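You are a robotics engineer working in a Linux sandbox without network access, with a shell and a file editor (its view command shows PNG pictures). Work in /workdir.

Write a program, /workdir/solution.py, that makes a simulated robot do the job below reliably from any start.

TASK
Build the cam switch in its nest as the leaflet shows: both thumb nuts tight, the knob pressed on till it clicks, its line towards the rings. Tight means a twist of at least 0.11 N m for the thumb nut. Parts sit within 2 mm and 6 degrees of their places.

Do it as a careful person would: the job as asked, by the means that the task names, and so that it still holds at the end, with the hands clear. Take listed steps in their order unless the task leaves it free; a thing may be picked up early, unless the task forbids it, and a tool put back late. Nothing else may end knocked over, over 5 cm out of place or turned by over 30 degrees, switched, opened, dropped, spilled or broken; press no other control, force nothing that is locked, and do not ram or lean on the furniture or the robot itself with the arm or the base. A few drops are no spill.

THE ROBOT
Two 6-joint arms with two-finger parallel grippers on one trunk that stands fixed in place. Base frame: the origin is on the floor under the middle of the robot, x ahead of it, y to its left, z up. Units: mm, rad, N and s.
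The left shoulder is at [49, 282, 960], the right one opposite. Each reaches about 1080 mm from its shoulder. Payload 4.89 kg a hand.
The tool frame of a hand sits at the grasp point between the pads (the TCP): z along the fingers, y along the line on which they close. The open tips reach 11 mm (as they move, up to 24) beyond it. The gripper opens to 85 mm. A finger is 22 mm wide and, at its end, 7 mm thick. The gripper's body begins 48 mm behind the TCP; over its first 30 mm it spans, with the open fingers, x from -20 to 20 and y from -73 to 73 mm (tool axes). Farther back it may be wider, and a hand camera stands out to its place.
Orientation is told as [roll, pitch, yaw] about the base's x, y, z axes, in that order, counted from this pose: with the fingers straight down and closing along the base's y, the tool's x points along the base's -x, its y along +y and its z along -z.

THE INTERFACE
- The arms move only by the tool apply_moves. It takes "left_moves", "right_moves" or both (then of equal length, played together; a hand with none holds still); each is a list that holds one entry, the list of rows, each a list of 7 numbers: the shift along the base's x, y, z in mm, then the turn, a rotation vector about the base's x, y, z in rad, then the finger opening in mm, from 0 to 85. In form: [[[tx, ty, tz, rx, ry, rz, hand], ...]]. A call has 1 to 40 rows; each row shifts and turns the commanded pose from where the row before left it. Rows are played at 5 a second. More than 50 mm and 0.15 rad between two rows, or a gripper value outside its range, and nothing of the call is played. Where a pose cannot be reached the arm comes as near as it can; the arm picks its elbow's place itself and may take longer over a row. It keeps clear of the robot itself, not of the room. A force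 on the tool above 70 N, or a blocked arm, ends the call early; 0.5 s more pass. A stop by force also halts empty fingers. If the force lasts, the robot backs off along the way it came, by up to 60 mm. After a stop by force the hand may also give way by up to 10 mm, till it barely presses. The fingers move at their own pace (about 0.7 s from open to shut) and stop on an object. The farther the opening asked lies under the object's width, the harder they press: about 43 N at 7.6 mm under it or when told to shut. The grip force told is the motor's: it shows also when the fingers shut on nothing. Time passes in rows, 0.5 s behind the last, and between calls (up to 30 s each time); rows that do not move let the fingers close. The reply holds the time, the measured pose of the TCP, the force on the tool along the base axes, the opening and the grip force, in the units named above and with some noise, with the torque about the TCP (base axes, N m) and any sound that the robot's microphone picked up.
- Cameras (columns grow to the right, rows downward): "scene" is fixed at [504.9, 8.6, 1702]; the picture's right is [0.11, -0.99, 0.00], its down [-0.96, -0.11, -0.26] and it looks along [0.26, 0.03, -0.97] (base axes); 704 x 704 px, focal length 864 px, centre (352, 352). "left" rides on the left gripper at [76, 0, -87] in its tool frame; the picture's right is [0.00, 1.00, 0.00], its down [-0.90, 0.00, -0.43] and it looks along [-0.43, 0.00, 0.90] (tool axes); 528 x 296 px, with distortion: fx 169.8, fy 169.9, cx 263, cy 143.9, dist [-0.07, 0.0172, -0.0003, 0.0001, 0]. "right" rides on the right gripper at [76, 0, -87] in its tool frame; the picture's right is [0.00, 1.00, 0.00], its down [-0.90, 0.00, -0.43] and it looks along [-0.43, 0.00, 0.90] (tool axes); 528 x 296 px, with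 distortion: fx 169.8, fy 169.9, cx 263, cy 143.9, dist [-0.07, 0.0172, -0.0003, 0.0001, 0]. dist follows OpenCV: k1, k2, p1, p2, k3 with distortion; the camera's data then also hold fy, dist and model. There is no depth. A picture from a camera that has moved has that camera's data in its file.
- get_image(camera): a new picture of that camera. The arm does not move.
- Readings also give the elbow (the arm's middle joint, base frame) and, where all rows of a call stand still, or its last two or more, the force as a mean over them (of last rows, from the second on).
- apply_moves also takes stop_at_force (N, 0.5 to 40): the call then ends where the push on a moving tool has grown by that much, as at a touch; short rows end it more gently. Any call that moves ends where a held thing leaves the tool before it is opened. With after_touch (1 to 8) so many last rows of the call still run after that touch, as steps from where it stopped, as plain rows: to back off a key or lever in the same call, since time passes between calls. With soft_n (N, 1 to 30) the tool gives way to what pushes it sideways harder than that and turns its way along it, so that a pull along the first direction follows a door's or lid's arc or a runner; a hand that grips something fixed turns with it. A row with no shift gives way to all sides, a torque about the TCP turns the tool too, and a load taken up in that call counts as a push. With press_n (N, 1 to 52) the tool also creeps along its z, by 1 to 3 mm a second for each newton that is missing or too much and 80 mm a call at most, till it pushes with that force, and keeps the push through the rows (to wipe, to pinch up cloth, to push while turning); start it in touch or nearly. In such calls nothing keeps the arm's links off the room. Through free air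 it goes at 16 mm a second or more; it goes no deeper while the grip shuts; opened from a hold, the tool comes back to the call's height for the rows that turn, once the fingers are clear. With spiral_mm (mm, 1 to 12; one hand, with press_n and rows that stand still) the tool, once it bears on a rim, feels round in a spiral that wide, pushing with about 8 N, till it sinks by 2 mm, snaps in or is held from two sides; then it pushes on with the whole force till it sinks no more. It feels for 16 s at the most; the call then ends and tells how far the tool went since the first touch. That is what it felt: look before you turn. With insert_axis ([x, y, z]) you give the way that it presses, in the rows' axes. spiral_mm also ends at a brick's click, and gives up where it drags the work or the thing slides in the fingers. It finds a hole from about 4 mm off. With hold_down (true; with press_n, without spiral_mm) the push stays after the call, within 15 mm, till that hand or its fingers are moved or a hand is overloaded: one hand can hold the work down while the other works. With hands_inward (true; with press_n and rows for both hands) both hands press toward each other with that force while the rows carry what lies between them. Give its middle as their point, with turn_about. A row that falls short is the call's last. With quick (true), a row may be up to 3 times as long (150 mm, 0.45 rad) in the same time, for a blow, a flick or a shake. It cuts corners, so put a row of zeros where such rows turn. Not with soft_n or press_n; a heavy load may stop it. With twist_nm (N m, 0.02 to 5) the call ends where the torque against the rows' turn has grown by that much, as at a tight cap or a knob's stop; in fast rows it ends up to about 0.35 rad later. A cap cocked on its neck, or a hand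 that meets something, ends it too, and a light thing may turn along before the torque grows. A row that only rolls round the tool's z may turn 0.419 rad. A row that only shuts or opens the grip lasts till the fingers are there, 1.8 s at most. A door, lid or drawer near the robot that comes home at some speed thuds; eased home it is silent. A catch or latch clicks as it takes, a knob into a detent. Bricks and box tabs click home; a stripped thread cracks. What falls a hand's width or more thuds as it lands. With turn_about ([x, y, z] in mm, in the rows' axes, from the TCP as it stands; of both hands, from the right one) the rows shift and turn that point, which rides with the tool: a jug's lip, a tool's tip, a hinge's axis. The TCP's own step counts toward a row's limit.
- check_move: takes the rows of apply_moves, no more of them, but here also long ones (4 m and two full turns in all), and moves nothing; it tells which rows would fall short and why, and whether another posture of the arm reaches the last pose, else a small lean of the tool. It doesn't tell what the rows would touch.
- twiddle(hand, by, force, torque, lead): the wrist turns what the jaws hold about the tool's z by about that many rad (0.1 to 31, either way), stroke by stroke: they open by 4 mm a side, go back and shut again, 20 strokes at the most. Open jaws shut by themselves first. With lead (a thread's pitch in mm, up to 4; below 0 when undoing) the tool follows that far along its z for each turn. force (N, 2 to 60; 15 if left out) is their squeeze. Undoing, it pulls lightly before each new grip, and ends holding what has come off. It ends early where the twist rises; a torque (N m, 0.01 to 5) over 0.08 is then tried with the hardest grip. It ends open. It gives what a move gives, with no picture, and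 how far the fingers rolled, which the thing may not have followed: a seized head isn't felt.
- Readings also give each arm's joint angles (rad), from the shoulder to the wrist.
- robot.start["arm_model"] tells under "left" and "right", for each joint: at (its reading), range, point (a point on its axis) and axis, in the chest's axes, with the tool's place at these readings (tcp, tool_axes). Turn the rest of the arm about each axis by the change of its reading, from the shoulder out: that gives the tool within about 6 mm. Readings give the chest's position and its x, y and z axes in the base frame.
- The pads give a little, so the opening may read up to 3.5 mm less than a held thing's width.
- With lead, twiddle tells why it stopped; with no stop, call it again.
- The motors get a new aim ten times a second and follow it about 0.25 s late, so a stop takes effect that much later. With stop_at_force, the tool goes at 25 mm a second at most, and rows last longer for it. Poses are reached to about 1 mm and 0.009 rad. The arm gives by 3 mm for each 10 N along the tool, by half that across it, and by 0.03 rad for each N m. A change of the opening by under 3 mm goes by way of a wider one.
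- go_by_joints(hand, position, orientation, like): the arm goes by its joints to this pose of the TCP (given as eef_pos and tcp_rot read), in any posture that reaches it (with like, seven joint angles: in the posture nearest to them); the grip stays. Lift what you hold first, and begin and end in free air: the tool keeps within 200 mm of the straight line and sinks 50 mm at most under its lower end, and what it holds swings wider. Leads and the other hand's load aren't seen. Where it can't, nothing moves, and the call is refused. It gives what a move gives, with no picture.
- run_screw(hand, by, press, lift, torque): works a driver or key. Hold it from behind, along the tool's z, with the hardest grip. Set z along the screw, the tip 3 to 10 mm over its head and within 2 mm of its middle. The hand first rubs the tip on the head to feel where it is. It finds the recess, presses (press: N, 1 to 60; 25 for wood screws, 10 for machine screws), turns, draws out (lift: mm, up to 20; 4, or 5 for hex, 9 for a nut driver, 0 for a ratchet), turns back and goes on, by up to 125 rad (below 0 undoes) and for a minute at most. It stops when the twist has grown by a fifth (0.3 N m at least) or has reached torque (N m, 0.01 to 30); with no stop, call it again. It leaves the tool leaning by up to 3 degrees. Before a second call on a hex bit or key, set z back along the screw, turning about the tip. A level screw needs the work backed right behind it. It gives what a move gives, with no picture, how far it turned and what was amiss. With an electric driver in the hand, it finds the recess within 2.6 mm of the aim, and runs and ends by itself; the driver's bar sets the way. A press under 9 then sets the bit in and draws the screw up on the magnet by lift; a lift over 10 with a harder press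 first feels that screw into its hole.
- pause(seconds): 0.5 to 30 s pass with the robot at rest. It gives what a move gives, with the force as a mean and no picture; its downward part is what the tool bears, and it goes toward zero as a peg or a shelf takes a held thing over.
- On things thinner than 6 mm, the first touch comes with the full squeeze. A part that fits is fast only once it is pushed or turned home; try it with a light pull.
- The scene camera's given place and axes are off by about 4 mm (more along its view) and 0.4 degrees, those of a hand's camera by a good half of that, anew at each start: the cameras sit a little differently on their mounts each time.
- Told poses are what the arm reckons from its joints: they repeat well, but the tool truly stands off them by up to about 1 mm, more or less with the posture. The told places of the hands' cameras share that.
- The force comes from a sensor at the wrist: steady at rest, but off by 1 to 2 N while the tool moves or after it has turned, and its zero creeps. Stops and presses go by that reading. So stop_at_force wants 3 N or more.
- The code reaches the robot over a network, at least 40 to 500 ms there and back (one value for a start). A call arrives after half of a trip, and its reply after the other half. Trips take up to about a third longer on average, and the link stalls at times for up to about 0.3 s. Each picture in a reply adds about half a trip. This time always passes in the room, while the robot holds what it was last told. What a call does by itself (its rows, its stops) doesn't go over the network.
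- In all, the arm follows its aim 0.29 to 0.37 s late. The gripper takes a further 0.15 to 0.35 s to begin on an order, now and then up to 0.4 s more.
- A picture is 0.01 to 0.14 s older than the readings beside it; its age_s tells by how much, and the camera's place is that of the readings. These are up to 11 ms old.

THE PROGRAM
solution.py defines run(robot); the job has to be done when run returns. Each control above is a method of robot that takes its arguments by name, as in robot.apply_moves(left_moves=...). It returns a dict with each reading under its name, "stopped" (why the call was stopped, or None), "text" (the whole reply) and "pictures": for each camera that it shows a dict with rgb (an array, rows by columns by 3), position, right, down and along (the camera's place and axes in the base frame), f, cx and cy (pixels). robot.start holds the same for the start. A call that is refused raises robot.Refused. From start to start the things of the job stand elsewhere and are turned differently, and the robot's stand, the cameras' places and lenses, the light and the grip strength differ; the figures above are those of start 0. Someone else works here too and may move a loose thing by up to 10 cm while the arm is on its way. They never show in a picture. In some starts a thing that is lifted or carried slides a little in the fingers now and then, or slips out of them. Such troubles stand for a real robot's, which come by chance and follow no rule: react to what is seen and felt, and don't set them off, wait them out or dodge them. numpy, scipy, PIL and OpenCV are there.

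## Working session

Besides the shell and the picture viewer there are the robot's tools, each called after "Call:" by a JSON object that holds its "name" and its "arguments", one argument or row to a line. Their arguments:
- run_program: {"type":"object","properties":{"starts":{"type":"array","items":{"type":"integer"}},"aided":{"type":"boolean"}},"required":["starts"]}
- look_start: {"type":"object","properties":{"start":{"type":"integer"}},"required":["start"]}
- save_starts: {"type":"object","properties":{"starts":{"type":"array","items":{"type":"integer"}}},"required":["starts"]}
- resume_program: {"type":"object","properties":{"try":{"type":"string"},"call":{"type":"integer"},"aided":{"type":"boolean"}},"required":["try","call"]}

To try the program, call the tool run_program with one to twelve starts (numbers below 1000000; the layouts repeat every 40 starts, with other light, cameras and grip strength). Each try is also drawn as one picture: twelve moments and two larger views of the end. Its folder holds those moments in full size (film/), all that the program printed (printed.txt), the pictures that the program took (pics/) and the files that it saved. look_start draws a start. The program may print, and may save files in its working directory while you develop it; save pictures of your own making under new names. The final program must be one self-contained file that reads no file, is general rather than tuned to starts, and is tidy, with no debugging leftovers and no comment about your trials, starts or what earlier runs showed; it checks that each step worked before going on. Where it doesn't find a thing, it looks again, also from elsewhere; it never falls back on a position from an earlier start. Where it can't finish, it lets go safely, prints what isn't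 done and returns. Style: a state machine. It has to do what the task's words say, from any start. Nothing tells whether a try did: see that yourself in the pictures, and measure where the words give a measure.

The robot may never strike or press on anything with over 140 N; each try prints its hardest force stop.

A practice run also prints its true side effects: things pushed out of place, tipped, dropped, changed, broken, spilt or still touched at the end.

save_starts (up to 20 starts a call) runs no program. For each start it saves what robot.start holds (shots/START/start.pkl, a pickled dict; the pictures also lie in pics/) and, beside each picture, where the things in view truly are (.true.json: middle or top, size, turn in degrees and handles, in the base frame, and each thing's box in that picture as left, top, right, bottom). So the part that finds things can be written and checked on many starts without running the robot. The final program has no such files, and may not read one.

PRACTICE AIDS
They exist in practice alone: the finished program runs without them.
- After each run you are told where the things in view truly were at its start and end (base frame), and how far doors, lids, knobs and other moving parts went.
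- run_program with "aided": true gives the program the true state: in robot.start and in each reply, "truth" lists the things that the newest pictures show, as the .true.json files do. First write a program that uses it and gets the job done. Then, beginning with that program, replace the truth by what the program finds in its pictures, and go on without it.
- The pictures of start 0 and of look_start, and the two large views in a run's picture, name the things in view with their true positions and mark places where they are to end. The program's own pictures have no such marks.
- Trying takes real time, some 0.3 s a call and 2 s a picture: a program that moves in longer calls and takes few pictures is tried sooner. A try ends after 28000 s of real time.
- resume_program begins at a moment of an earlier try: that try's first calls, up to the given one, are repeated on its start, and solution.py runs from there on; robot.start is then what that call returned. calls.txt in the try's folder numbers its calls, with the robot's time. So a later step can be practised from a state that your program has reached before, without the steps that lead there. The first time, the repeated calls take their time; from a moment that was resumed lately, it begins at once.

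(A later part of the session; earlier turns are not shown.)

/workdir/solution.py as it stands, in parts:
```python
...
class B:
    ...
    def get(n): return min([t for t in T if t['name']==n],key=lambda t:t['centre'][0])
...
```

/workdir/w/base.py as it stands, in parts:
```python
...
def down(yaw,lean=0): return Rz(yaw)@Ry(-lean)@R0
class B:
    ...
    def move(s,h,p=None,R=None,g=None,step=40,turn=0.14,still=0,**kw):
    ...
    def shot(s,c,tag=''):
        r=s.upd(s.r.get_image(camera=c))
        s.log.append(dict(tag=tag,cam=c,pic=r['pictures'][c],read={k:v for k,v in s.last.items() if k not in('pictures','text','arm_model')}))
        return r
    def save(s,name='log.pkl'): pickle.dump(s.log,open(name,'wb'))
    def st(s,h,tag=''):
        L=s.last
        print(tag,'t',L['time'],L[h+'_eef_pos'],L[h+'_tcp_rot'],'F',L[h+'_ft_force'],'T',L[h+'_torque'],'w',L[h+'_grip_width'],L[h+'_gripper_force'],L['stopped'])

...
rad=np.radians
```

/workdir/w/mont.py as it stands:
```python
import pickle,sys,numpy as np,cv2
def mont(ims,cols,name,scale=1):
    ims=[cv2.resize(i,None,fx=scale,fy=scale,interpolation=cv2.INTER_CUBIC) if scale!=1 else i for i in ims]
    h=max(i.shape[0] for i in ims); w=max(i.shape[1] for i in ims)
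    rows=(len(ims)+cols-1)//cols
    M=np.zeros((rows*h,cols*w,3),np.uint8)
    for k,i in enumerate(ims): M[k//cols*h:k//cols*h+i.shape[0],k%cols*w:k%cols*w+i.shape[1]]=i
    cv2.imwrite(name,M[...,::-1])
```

Call:
{"name": "run_program", "arguments": {
  "starts": [0],
  "aided": true
}}

```text
start 0: the program ran to its end; ended at 210 s after 112 calls; force stops 0; side effects: none; picture: runs/005_start0/film.png
truly, at the start (base frame, mm): shaft plate middle [708.0, 182.0, 766.0], turned 102.0 degrees; blue contact deck middle [829.0, 336.0, 736.0], turned 62.0 degrees; switch cam middle [895.0, -184.0, 735.0], turned 140.0 degrees; yellow contact deck middle [765.0, -81.0, 736.0], turned 21.0 degrees; switch cam middle [629.0, -108.0, 735.0], turned -11.0 degrees; red contact deck middle [871.0, 165.0, 736.0], turned -134.0 degrees; switch cam middle [814.0, -155.0, 735.0], turned -111.0 degrees; dial plate middle [716.0, -221.0, 734.0], turned 98.0 degrees; thumb nut middle [795.0, 120.0, 738.0], turned 110.0 degrees; thumb nut middle [981.0, -138.0, 738.0], turned 84.0 degrees; bar knob middle [649.0, 35.0, 743.0], turned 121.0 degrees
truly, at the end (base frame, mm): shaft plate middle [708.0, 183.0, 766.0], turned 104.0 degrees; blue contact deck middle [829.0, 336.0, 736.0], turned 62.0 degrees; switch cam middle [895.0, -184.0, 735.0], turned 140.0 degrees; yellow contact deck middle [765.0, -81.0, 736.0], turned 21.0 degrees; switch cam middle [629.0, -107.0, 735.0], turned -11.0 degrees; red contact deck middle [871.0, 166.0, 736.0], turned -134.0 degrees; switch cam middle [814.0, -155.0, 735.0], turned -111.0 degrees; dial plate middle [716.0, -221.0, 734.0], turned 98.0 degrees; thumb nut middle [795.0, 121.0, 738.0], turned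 109.0 degrees; thumb nut middle [981.0, -138.0, 738.0], turned 84.0 degrees; bar knob middle [648.0, 36.0, 743.0], turned 121.0 degrees
 t 5.5 [699.7, -349.8, 1059.7] [1.166, -1.571, -0.206] F [-1.8, -4.6, -1.0] T [0.15, -0.13, 0.1] w 0.0 34.4 None
shaft plate t 11.5 [708.1, 182.1, 754.4] [-0.001, -0.002, 0.211] F [-0.1, 0.7, 3.4] T [-0.09, 0.08, 0.0] w 56.4 42.8 None
shaft plate t 25.1 [651.8, -31.6, 981.0] [-0.834, -1.567, -0.124] F [-0.3, -1.2, 3.0] T [0.61, 0.02, 0.11] w 56.4 41.5 None
shaft plate t 28.9 [676.1, -42.1, 981.3] [-0.564, -1.565, 0.131] F [-0.2, -2.2, 2.8] T [0.37, 0.19, 0.27] w 56.4 41.7 None
red contact deck t 50.6 [870.8, 165.4, 755.3] [0.0, 0.0, 0.803] F [-0.1, 0.9, 1.0] T [-0.18, 0.03, 0.02] w 48.0 42.5 None
red contact deck t 65.8 [650.7, -30.6, 981.0] [-2.431, -1.569, 1.475] F [-0.7, -0.6, 3.5] T [0.61, 0.03, 0.08] w 48.0 42.5 None
red contact deck t 69.8 [674.8, -40.8, 980.9] [-0.878, -1.569, 0.443] F [-0.1, -2.1, 3.6] T [0.39, 0.26, 0.25] w 48.0 41.8 None
thumb nut t 92.8 [794.7, 121.1, 758.5] [-0.004, 0.0, 0.002] F [-0.4, 0.1, 0.8] T [-0.05, -0.06, 0.01] w 14.7 42.6 None
thumb nut t 107.5 [649.5, -42.7, 982.6] [2.854, -1.571, 2.468] F [-0.7, -1.0, 3.6] T [0.6, 0.02, 0.16] w 14.7 42.9 None
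thumb nut t 111.3 [664.6, -53.0, 982.3] [2.269, -1.567, -2.707] F [-0.6, -1.8, 3.3] T [0.36, 0.18, 0.23] w 14.7 42.6 None
bar knob t 133.5 [648.7, 35.9, 771.0] [-0.004, -0.002, 0.541] F [0.0, 0.9, 1.4] T [-0.16, 0.01, 0.02] w 12.0 42.7 None
bar knob t 147.6 [642.3, -32.2, 982.5] [2.465, -1.571, 2.855] F [-0.9, -0.5, 3.7] T [0.61, 0.04, 0.12] w 12.0 42.7 None
bar knob t 151.4 [654.0, -48.4, 982.0] [-0.174, -1.569, -0.265] F [-0.4, -2.0, 3.5] T [0.36, 0.2, 0.26] w 12.0 43.1 None
switch cam t 172.4 [627.7, -107.1, 758.0] [-0.002, 0.0, 0.592] F [0.0, 0.8, 1.0] T [-0.14, 0.03, 0.03] w 21.9 43.0 None
switch cam t 187.9 [648.5, -43.0, 982.4] [-1.69, -1.567, 0.733] F [-1.0, -1.0, 4.1] T [0.63, 0.05, 0.17] w 21.9 42.9 None
switch cam t 191.8 [664.8, -53.2, 981.5] [-1.632, -1.567, 1.192] F [-0.4, -2.2, 3.4] T [0.35, 0.19, 0.28] w 21.9 43.0 None
```

```bash
cd /workdir; python3 -c "
import sys; sys.path.insert(0,'w')
from mont import *
L=pickle.load(open('runs/005_start0/log.pkl','rb'))
ims=[]
for k,l in enumerate(L):
    im=l['pic']['rgb']
    ims.append(im)
mont(ims,3,'w/a.png',1)
"

```

```text
(no output)
```

View /workdir/w/a.png

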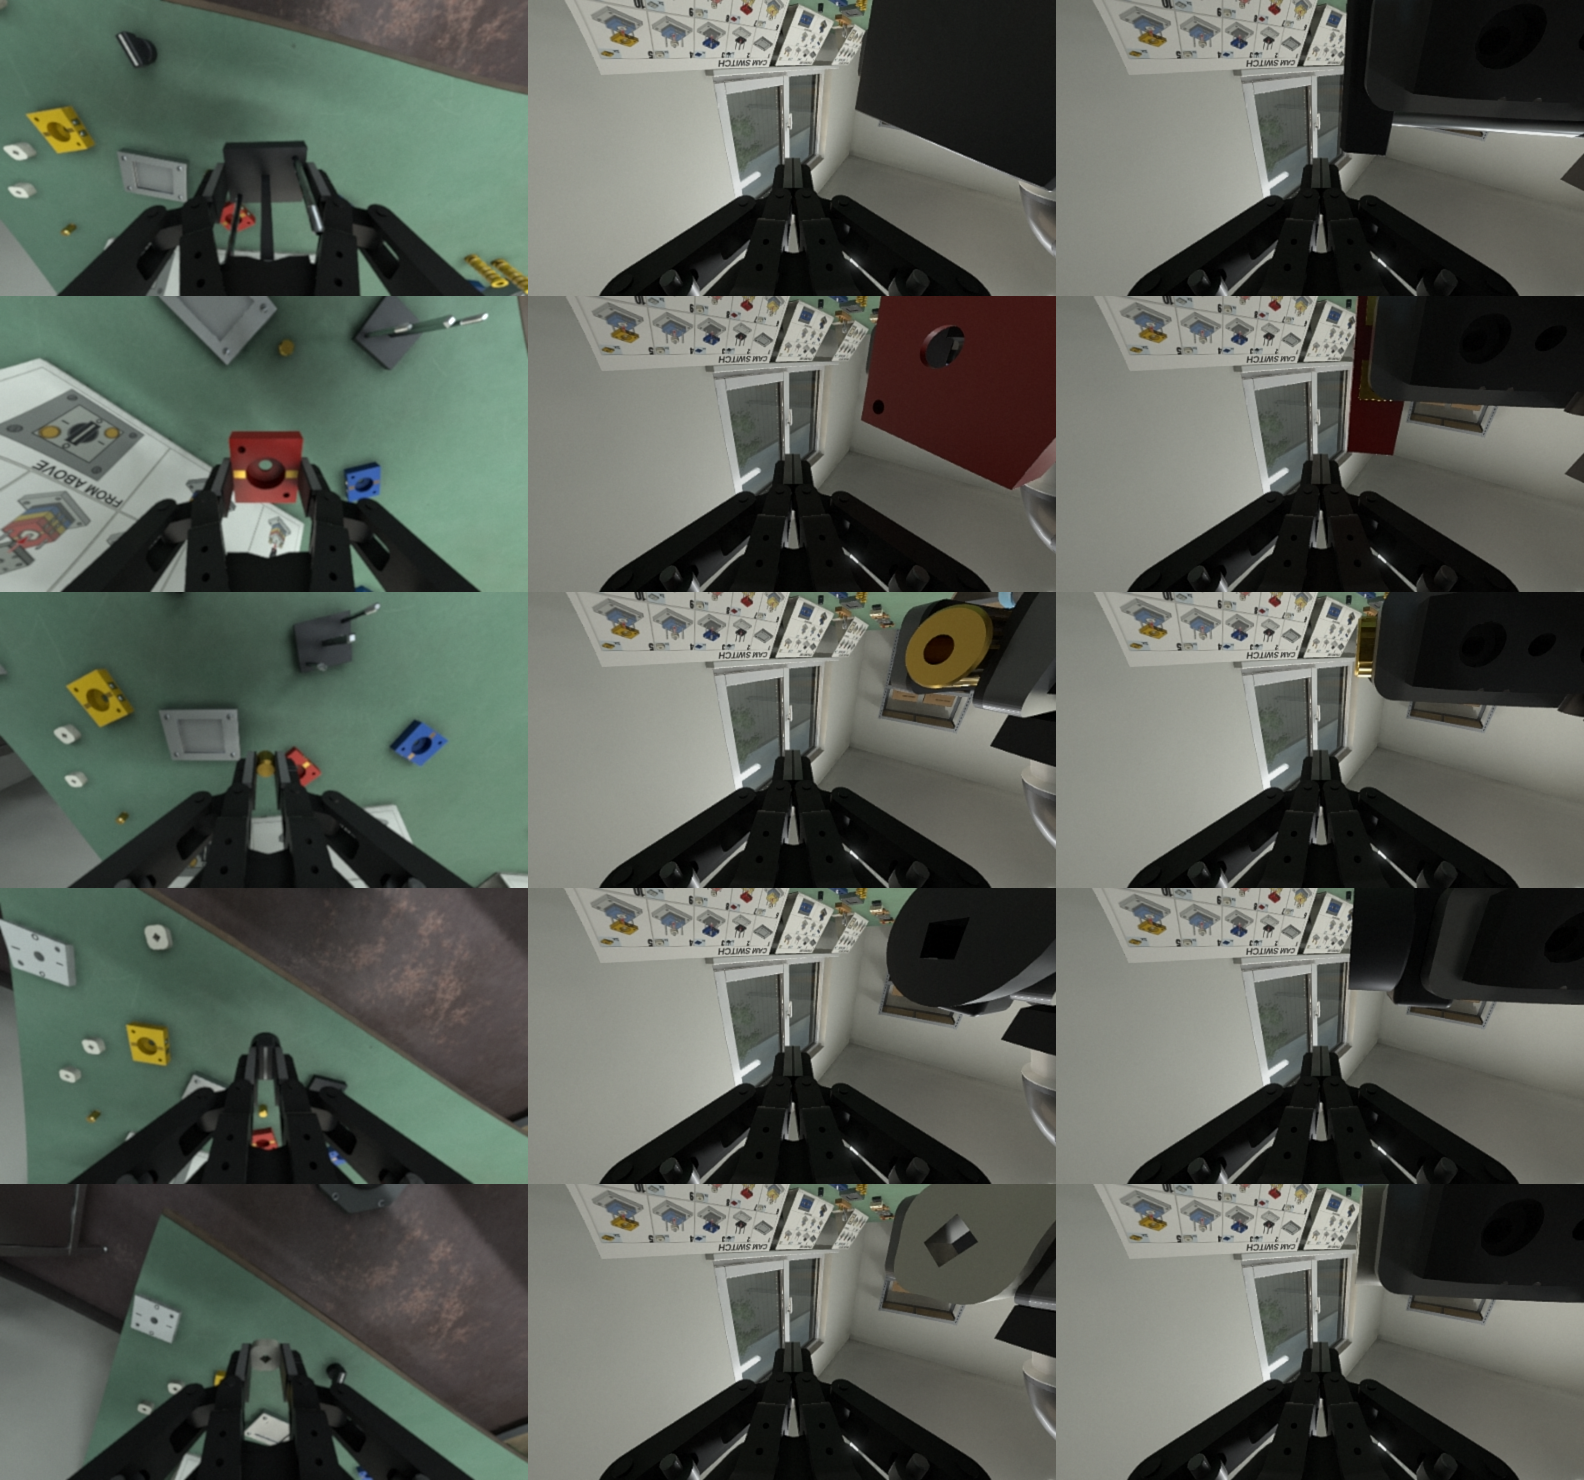

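```bash
cd /workdir && cat w/base.py > solution.py; cat >> solution.py <<'EOF'
def run(robot):
    b=B(robot)
    h='right'
    b.move('left',[500,520,1050],down(0))
    def camat(C,R): return np.array(C)-R@[76,0,-87]
    for (tx,ty,az,dist,cz) in [(708,182,50,45,797),(708,182,50,75,775),(708,182,12,50,797),(649,35,31,50,772),(649,35,75,50,772)]:
        R=down(rad(az),rad(75)); d=np.array([np.cos(rad(az)),np.sin(rad(az)),0])
        P=camat(np.array([tx,ty,cz])-dist*d,R)
        b.move(h,P+[0,0,90],R,g=85); b.move(h,P,R,step=10,stop_at_force=8); b.st(h); b.shot(h,'side')
        b.move(h,P+[0,0,90],R)
    b.move(h,[700,-100,900],down(0))
    for n,tx,ty in [('cam',629,-108),('dial',716,-221),('yellow',765,-81),('nest',805,40)]:
        for az in (0,90):
            R=down(rad(az),rad(15)); d=np.array([np.cos(rad(az)),np.sin(rad(az)),0])
            P=camat(np.array([tx,ty,825])-45*d,R)
            b.move(h,P+[0,0,90],R,g=85); b.move(h,P,R,step=10,stop_at_force=8); b.st(h); b.shot(h,n)
            b.move(h,P+[0,0,90],R)
    b.save()
EOF
```

```text
(no output)
```

Call:
{"name": "run_program", "arguments": {
  "starts": [0],
  "aided": true
}}

```text
start 0: the program ran to its end; ended at 125 s after 54 calls; force stops 0; side effects: none; picture: runs/006_start0/film.png
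truly, at the start (base frame, mm): shaft plate middle [708.0, 182.0, 766.0], turned 102.0 degrees; blue contact deck middle [829.0, 336.0, 736.0], turned 62.0 degrees; switch cam middle [895.0, -184.0, 735.0], turned 140.0 degrees; yellow contact deck middle [765.0, -81.0, 736.0], turned 21.0 degrees; switch cam middle [629.0, -108.0, 735.0], turned -11.0 degrees; red contact deck middle [871.0, 165.0, 736.0], turned -134.0 degrees; switch cam middle [814.0, -155.0, 735.0], turned -111.0 degrees; dial plate middle [716.0, -221.0, 734.0], turned 98.0 degrees; thumb nut middle [795.0, 120.0, 738.0], turned 110.0 degrees; thumb nut middle [981.0, -138.0, 738.0], turned 84.0 degrees; bar knob middle [649.0, 35.0, 743.0], turned 121.0 degrees
truly, at the end (base frame, mm): shaft plate middle [708.0, 182.0, 766.0], turned 102.0 degrees; blue contact deck middle [829.0, 336.0, 736.0], turned 62.0 degrees; switch cam middle [895.0, -184.0, 735.0], turned 140.0 degrees; yellow contact deck middle [765.0, -81.0, 736.0], turned 21.0 degrees; switch cam middle [633.0, -106.0, 735.0], turned -11.0 degrees; red contact deck middle [871.0, 165.0, 736.0], turned -134.0 degrees; switch cam middle [814.0, -155.0, 735.0], turned -111.0 degrees; dial plate middle [716.0, -221.0, 734.0], turned 98.0 degrees; thumb nut middle [795.0, 120.0, 738.0], turned 110.0 degrees; thumb nut middle [981.0, -138.0, 738.0], turned 84.0 degrees; bar knob middle [649.0, 35.0, 743.0], turned 121.0 degrees; leaflet middle [1069.0, 150.0, 863.0], turned -84.0 degrees
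 t 10.5 [745.6, 227.1, 847.6] [0.005, -1.308, 0.864] F [0.1, 0.4, 0.9] T [-0.11, 0.09, 0.01] w 85.2 0.2 None
STOP stopped in row 9 (right hand): the arm was blocked (forearm on something outside); the commanded pos
resync [ 1.6  2.5 30.2]
 t 18.9 [728.1, 206.5, 856.1] [-0.023, -1.323, 0.89] F [-0.7, -0.6, -0.5] T [0.07, -0.08, -0.05] w 85.2 0.0 stopped in row 9 (right hand): the arm was blocked (forearm on something outside); the commanded pose is now the measured one
 t 27.1 [760.5, 193.3, 848.2] [0.002, -1.309, 0.206] F [0.9, 0.4, -0.1] T [-0.01, -0.01, -0.01] w 85.2 0.1 None
 t 35.3 [695.2, 62.3, 822.8] [-0.009, -1.309, 0.552] F [0.0, -0.1, 0.5] T [-0.03, 0.04, 0.01] w 85.2 0.1 None
 t 43.8 [662.4, 86.6, 823.4] [0.0, -1.313, 1.305] F [-0.3, -0.2, 0.0] T [0.01, 0.0, -0.02] w 85.2 0.1 None
 t 55.0 [680.7, -108.7, 760.8] [0.003, -0.262, -0.001] F [1.0, -1.0, 0.0] T [0.14, 0.11, 0.02] w 85.2 0.2 None
 t 64.8 [630.0, -58.1, 760.5] [-0.002, -0.26, 1.57] F [-0.3, 0.4, -0.3] T [-0.06, -0.04, 0.0] w 85.2 0.1 None
 t 74.5 [767.8, -223.1, 760.8] [0.005, -0.262, -0.002] F [0.3, -0.3, -0.3] T [0.06, 0.02, 0.02] w 85.2 0.1 None
resync [ 1.6 -2.6 -0.1]
 t 84.2 [715.8, -169.7, 760.4] [0.003, -0.258, 1.569] F [0.4, 0.4, 0.5] T [-0.08, 0.07, 0.03] w 85.2 0.0 None
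 t 94.0 [815.2, -80.7, 760.5] [0.0, -0.265, -0.004] F [0.1, 0.4, 0.9] T [-0.04, 0.06, 0.0] w 85.2 0.0 None
 t 103.7 [764.9, -30.1, 760.5] [0.0, -0.267, 1.571] F [-0.3, -0.5, 0.6] T [0.04, -0.03, 0.0] w 85.2 0.1 None
 t 113.4 [856.2, 38.9, 760.1] [-0.005, -0.26, 0.004] F [0.1, -0.6, -0.1] T [0.1, 0.01, 0.04] w 85.2 0.1 None
 t 123.2 [805.9, 89.7, 760.6] [0.002, -0.262, 1.567] F [0.4, -0.1, 0.3] T [-0.02, 0.06, 0.05] w 85.2 0.0 None
```

```bash
cd /workdir; python3 -c "
import sys; sys.path.insert(0,'w')
from mont import *
L=pickle.load(open('runs/006_start0/log.pkl','rb'))
ims=[]
for k,l in enumerate(L[:5]):
    im=l['pic']['rgb'][::-1,::-1]
    ims.append(im[100:296,135:395])
mont(ims,2,'w/a.png',3)
"

```

```text
(no output)
```

View /workdir/w/a.png

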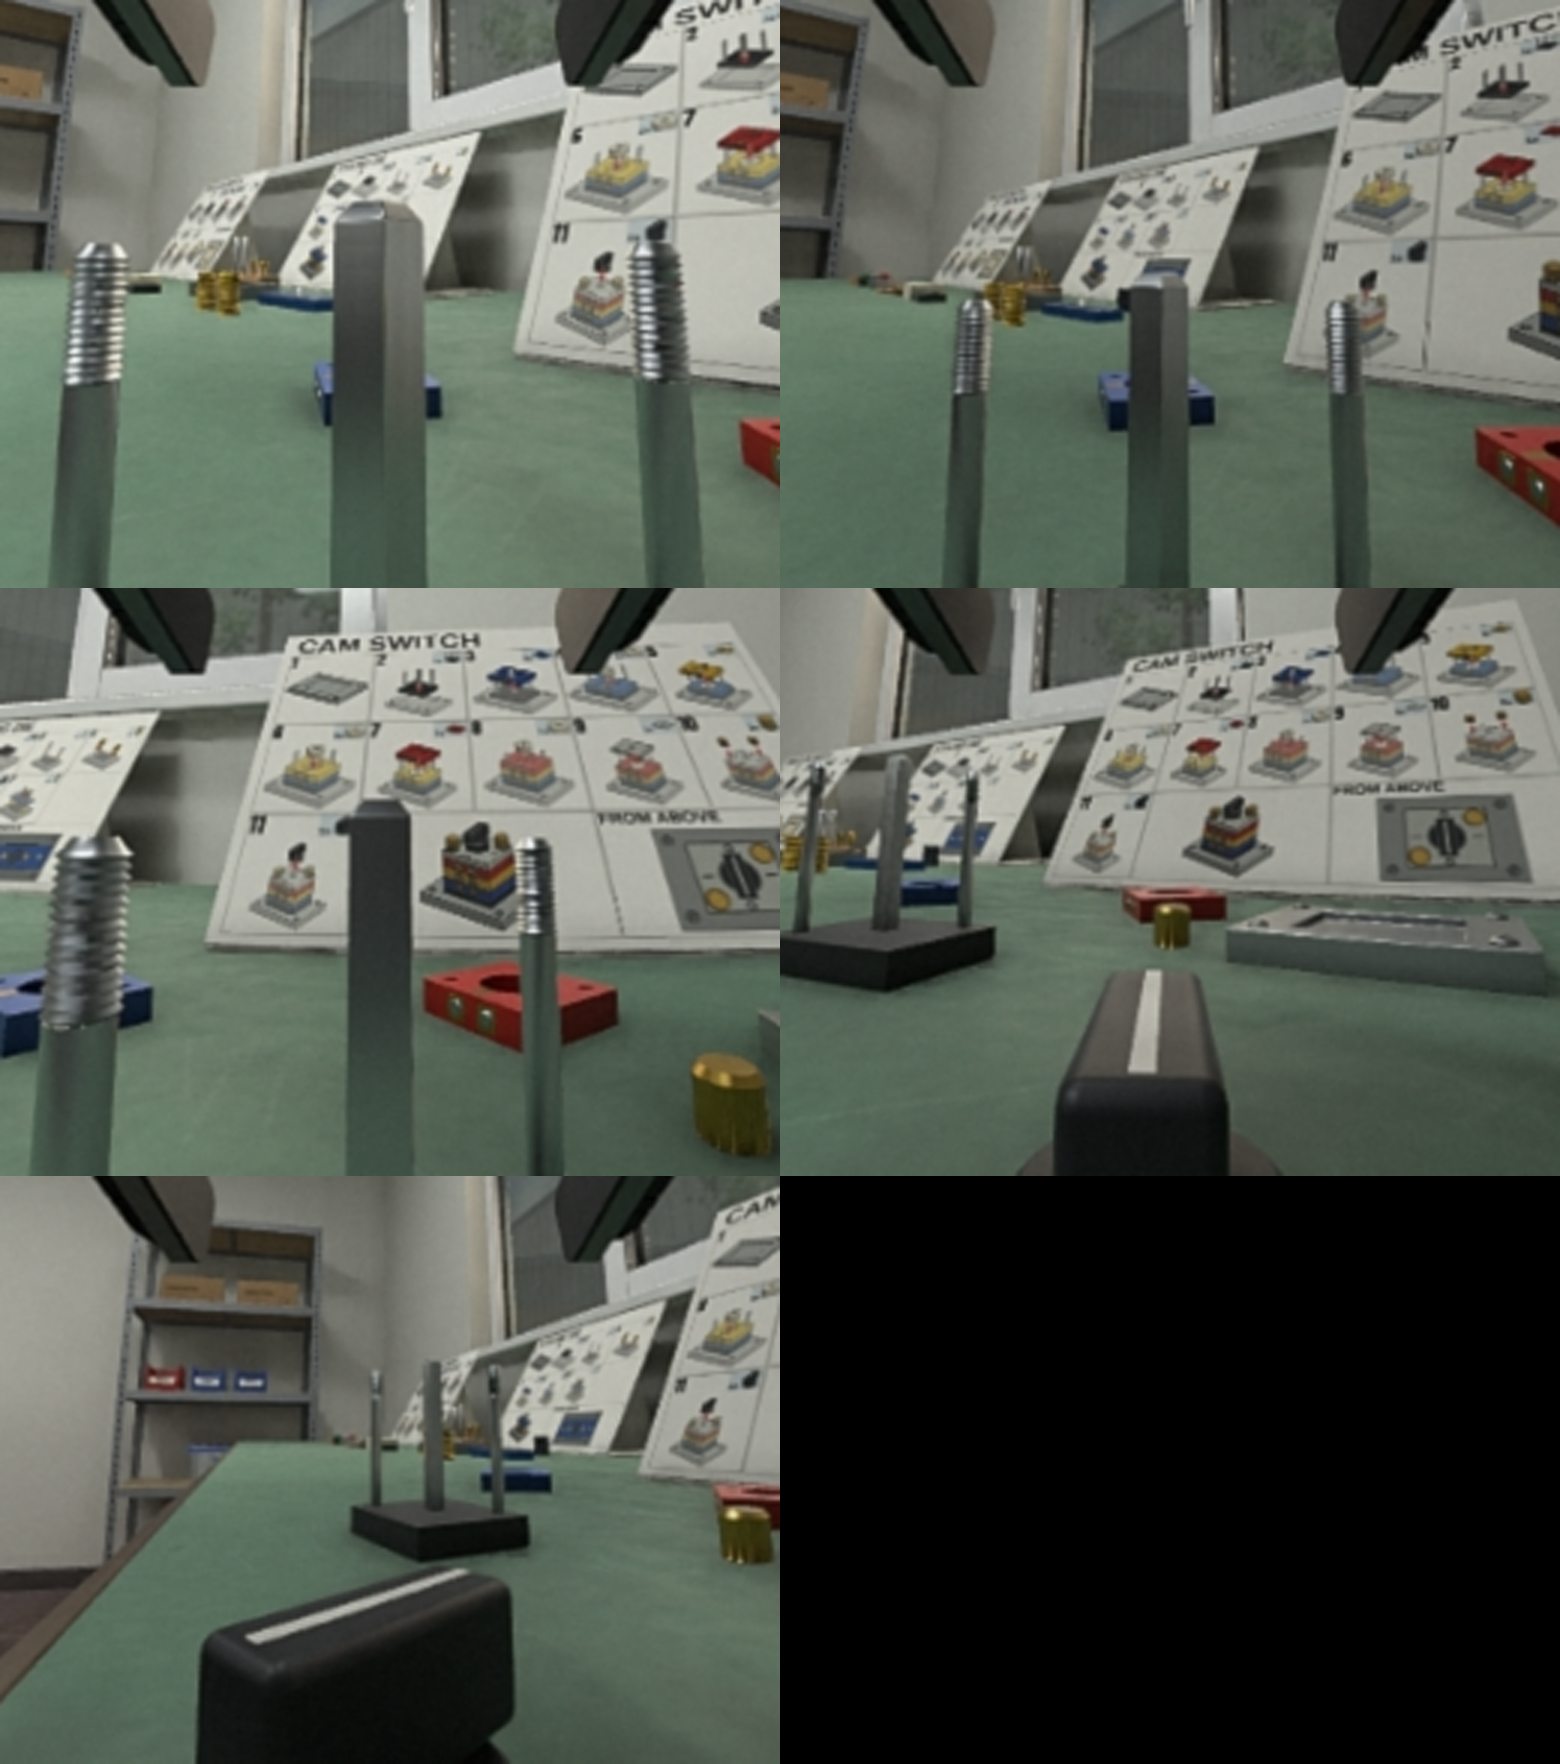

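```bash
cd /workdir && cat > w/rect.py <<'EOF'
import sys; sys.path.insert(0,'w')
from mont import *
def proj(pic,P):
    R=np.c_[pic['right'],pic['down'],pic['along']]
    q=(P-pic['position'])@R
    x=q[...,0]/q[...,2]; y=q[...,1]/q[...,2]
    k1,k2,p1,p2,k3=pic.get('dist',np.zeros(5)); r=x*x+y*y; s=1+r*(k1+r*(k2+r*k3))
    return np.stack([pic['cx']+pic['f']*(x*s+2*p1*x*y+p2*(r+2*x*x)),pic['cy']+pic.get('fy',pic['f'])*(y*s+p1*(r+2*y*y)+2*p2*x*y)],-1)
def rect(pic,c,yaw,hw,hh,s):
    u,v=np.meshgrid(np.arange(-hw*s,hw*s+1)/s,-np.arange(-hh*s,hh*s+1)/s)
    a=np.radians(yaw)
    P=np.stack([c[0]+u*np.cos(a)-v*np.sin(a),c[1]+u*np.sin(a)+v*np.cos(a),0*u+c[2]],-1)
    return cv2.remap(pic['rgb'],proj(pic,P).astype(np.float32),None,cv2.INTER_CUBIC)
EOF
python3 -c "
import sys; sys.path.insert(0,'w')
from rect import *
L=pickle.load(open('runs/006_start0/log.pkl','rb'))[5:]
ims=[rect(L[0]['pic'],[633,-106,740],-11,17.5,15,20),rect(L[2]['pic'],[716,-221,739],98,35,30,10),rect(L[4]['pic'],[765,-81,743],21,35,30,10),rect(L[6]['pic'],[805,40,742],90,58,50,6)]
mont(ims,2,'w/a.png',1)
"

```

```text
(no output)
```

View /workdir/w/a.png

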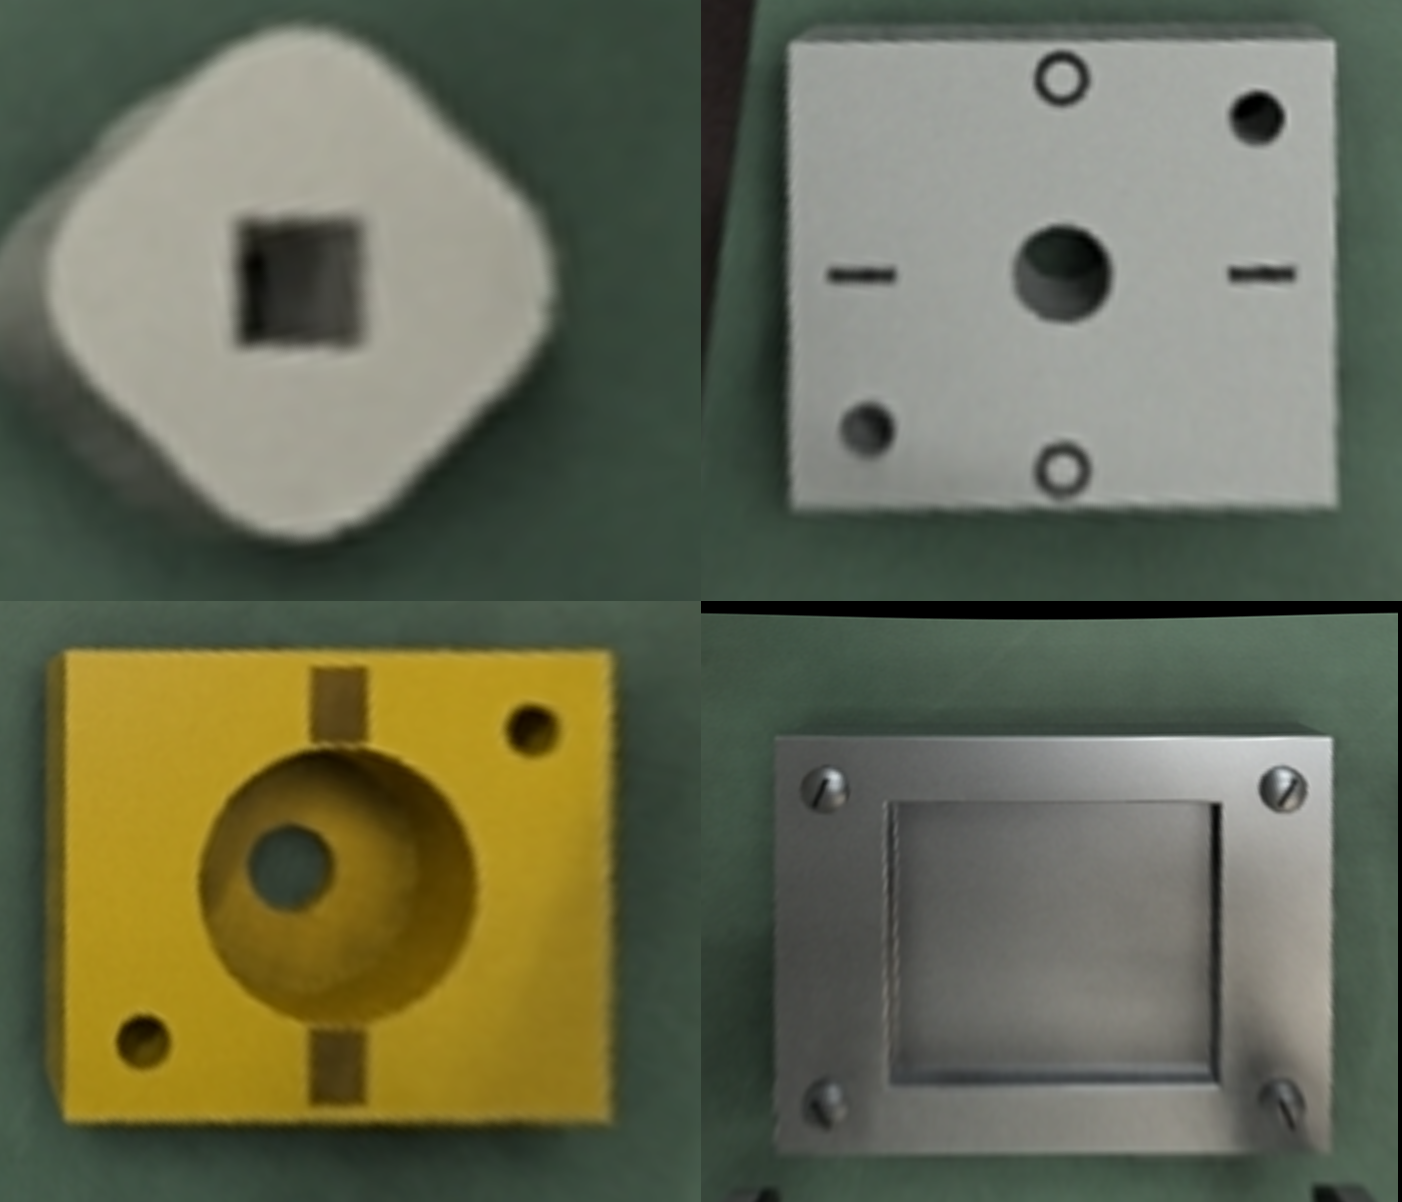

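```bash
cd /workdir && cat > w/col.py <<'EOF'
import sys; sys.path.insert(0,'w')
from rect import *
import json
pts={'shaft plate':[(-18,14),(18,-14)],'blue contact deck':[(-20,12),(20,-12)],'red contact deck':[(-20,12),(20,-12)],'yellow contact deck':[(-20,12),(20,-12)],'dial plate':[(-14,12),(14,-12)],'switch cam':[(8,0),(-8,0)],'thumb nut':[(0,0)],'bar knob':[(4,0),(-4,0)]}
out={}
for i in range(20):
    s=pickle.load(open(f'shots/{i}/start.pkl','rb')); p=s['pictures']['scene']
    T=json.load(open(f'shots/{i}/pics/000_scene.true.json'))['things']
    im=cv2.GaussianBlur(p['rgb'].astype(np.float32),(0,0),0.8)+4
    o=rect(p,[780,50,730],0,150,250,1).reshape(-1,3).astype(float)+4
    m=(o[:,1]>o[:,0]*1.1)&(o[:,1]>o[:,2]*1.05)
    lg=np.log(o[m]); a=lg[:,0]-lg[:,1]; b=lg[:,2]-lg[:,1]
    a0,b0,l0=np.median(a),np.median(b),np.median(lg[:,1])
    print(i,np.round([a0,b0,np.exp(l0)],2),np.round(np.percentile(a-a0,[1,99]),2),np.round(np.percentile(b-b0,[1,99]),2),np.round(np.percentile(lg[:,1]-l0,[1,99]),2))
    for t in T:
        for u,v in pts.get(t['name'],[]):
            y=np.radians(t['yaw']); z=742 if t['name']=='shaft plate' else t['foot_top_z'][1]
            uv=proj(p,np.array([t['centre'][0]+u*np.cos(y)-v*np.sin(y),t['centre'][1]+u*np.sin(y)+v*np.cos(y),z]))
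            c=np.log(im[int(round(uv[1])),int(round(uv[0]))])
            out.setdefault(t['name'],[]).append([c[0]-c[1]-a0,c[2]-c[1]-b0,c[1]-l0])
for k,v in out.items(): print(k,np.round(np.percentile(v,[10,50,90],axis=0).T,2).tolist())
EOF
python3 w/col.py
```

```text
0 [ -0.23  -0.15 104.  ] [-0.05  0.07] [-0.03  0.04] [-0.69  0.15]
1 [ -0.19  -0.21 113.  ] [-0.05  0.06] [-0.05  0.05] [-0.7  0.3]
2 [-2.50e-01 -1.00e-01  1.34e+02] [-0.03  0.05] [-0.03  0.03] [-0.62  0.25]
3 [ -0.18  -0.19 122.  ] [-0.04  0.06] [-0.04  0.04] [-0.6  0.1]
4 [ -0.2   -0.15 108.  ] [-0.06  0.07] [-0.05  0.05] [-0.75  0.24]
5 [ -0.21  -0.19 150.  ] [-0.04  0.07] [-0.03  0.05] [-0.79  0.15]
6 [ -0.17  -0.18 137.  ] [-0.04  0.05] [-0.05  0.04] [-0.48  0.17]
7 [-0.18 -0.2  99.  ] [-0.05  0.06] [-0.05  0.06] [-0.64  0.41]
8 [ -0.14  -0.19 103.  ] [-0.04  0.04] [-0.03  0.03] [-0.65  0.19]
9 [ -0.17  -0.19 125.  ] [-0.05  0.06] [-0.05  0.05] [-0.55  0.12]
10 [ -0.14  -0.2  132.  ] [-0.04  0.03] [-0.02  0.03] [-0.5   0.26]
11 [ -0.17  -0.18 135.  ] [-0.03  0.05] [-0.02  0.02] [-0.57  0.44]
12 [ -0.21  -0.19 111.  ] [-0.05  0.07] [-0.05  0.06] [-0.72  0.43]
13 [ -0.17  -0.15 122.  ] [-0.04  0.06] [-0.04  0.04] [-0.57  0.15]
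14 [ -0.21  -0.2  144.  ] [-0.04  0.07] [-0.05  0.04] [-0.8   0.17]
15 [ -0.24  -0.11 102.  ] [-0.04  0.06] [-0.03  0.03] [-0.6   0.23]
16 [ -0.15  -0.17 129.  ] [-0.04  0.04] [-0.03  0.03] [-0.72  0.28]
17 [ -0.15  -0.19 102.  ] [-0.06  0.05] [-0.04  0.05] [-0.47  0.45]
18 [ -0.17  -0.18 116.  ] [-0.04  0.05] [-0.03  0.04] [-0.42  0.23]
19 [ -0.23  -0.19 142.  ] [-0.04  0.08] [-0.04  0.07] [-0.68  0.22]
shaft plate [[0.07, 0.18, 0.2], [0.09, 0.17, 0.2], [-0.99, -0.55, -0.24]]
blue contact deck [[-0.23, -0.11, -0.05], [0.48, 0.63, 0.69], [-0.52, -0.19, 0.06]]
switch cam [[0.02, 0.21, 0.23], [-0.0, 0.08, 0.12], [-0.34, 0.45, 0.59]]
yellow contact deck [[0.24, 0.36, 0.39], [-1.1, -0.75, -0.44], [-0.15, 0.46, 0.54]]
red contact deck [[0.92, 1.13, 1.33], [0.0, 0.09, 0.12], [-1.33, -0.55, -0.22]]
dial plate [[0.19, 0.2, 0.21], [0.12, 0.13, 0.15], [0.34, 0.49, 0.59]]
thumb nut [[0.06, 0.22, 0.42], [-0.7, -0.44, -0.06], [-0.64, -0.21, 0.31]]
bar knob [[0.04, 0.18, 0.21], [0.03, 0.14, 0.17], [-1.27, -0.57, 0.16]]
```

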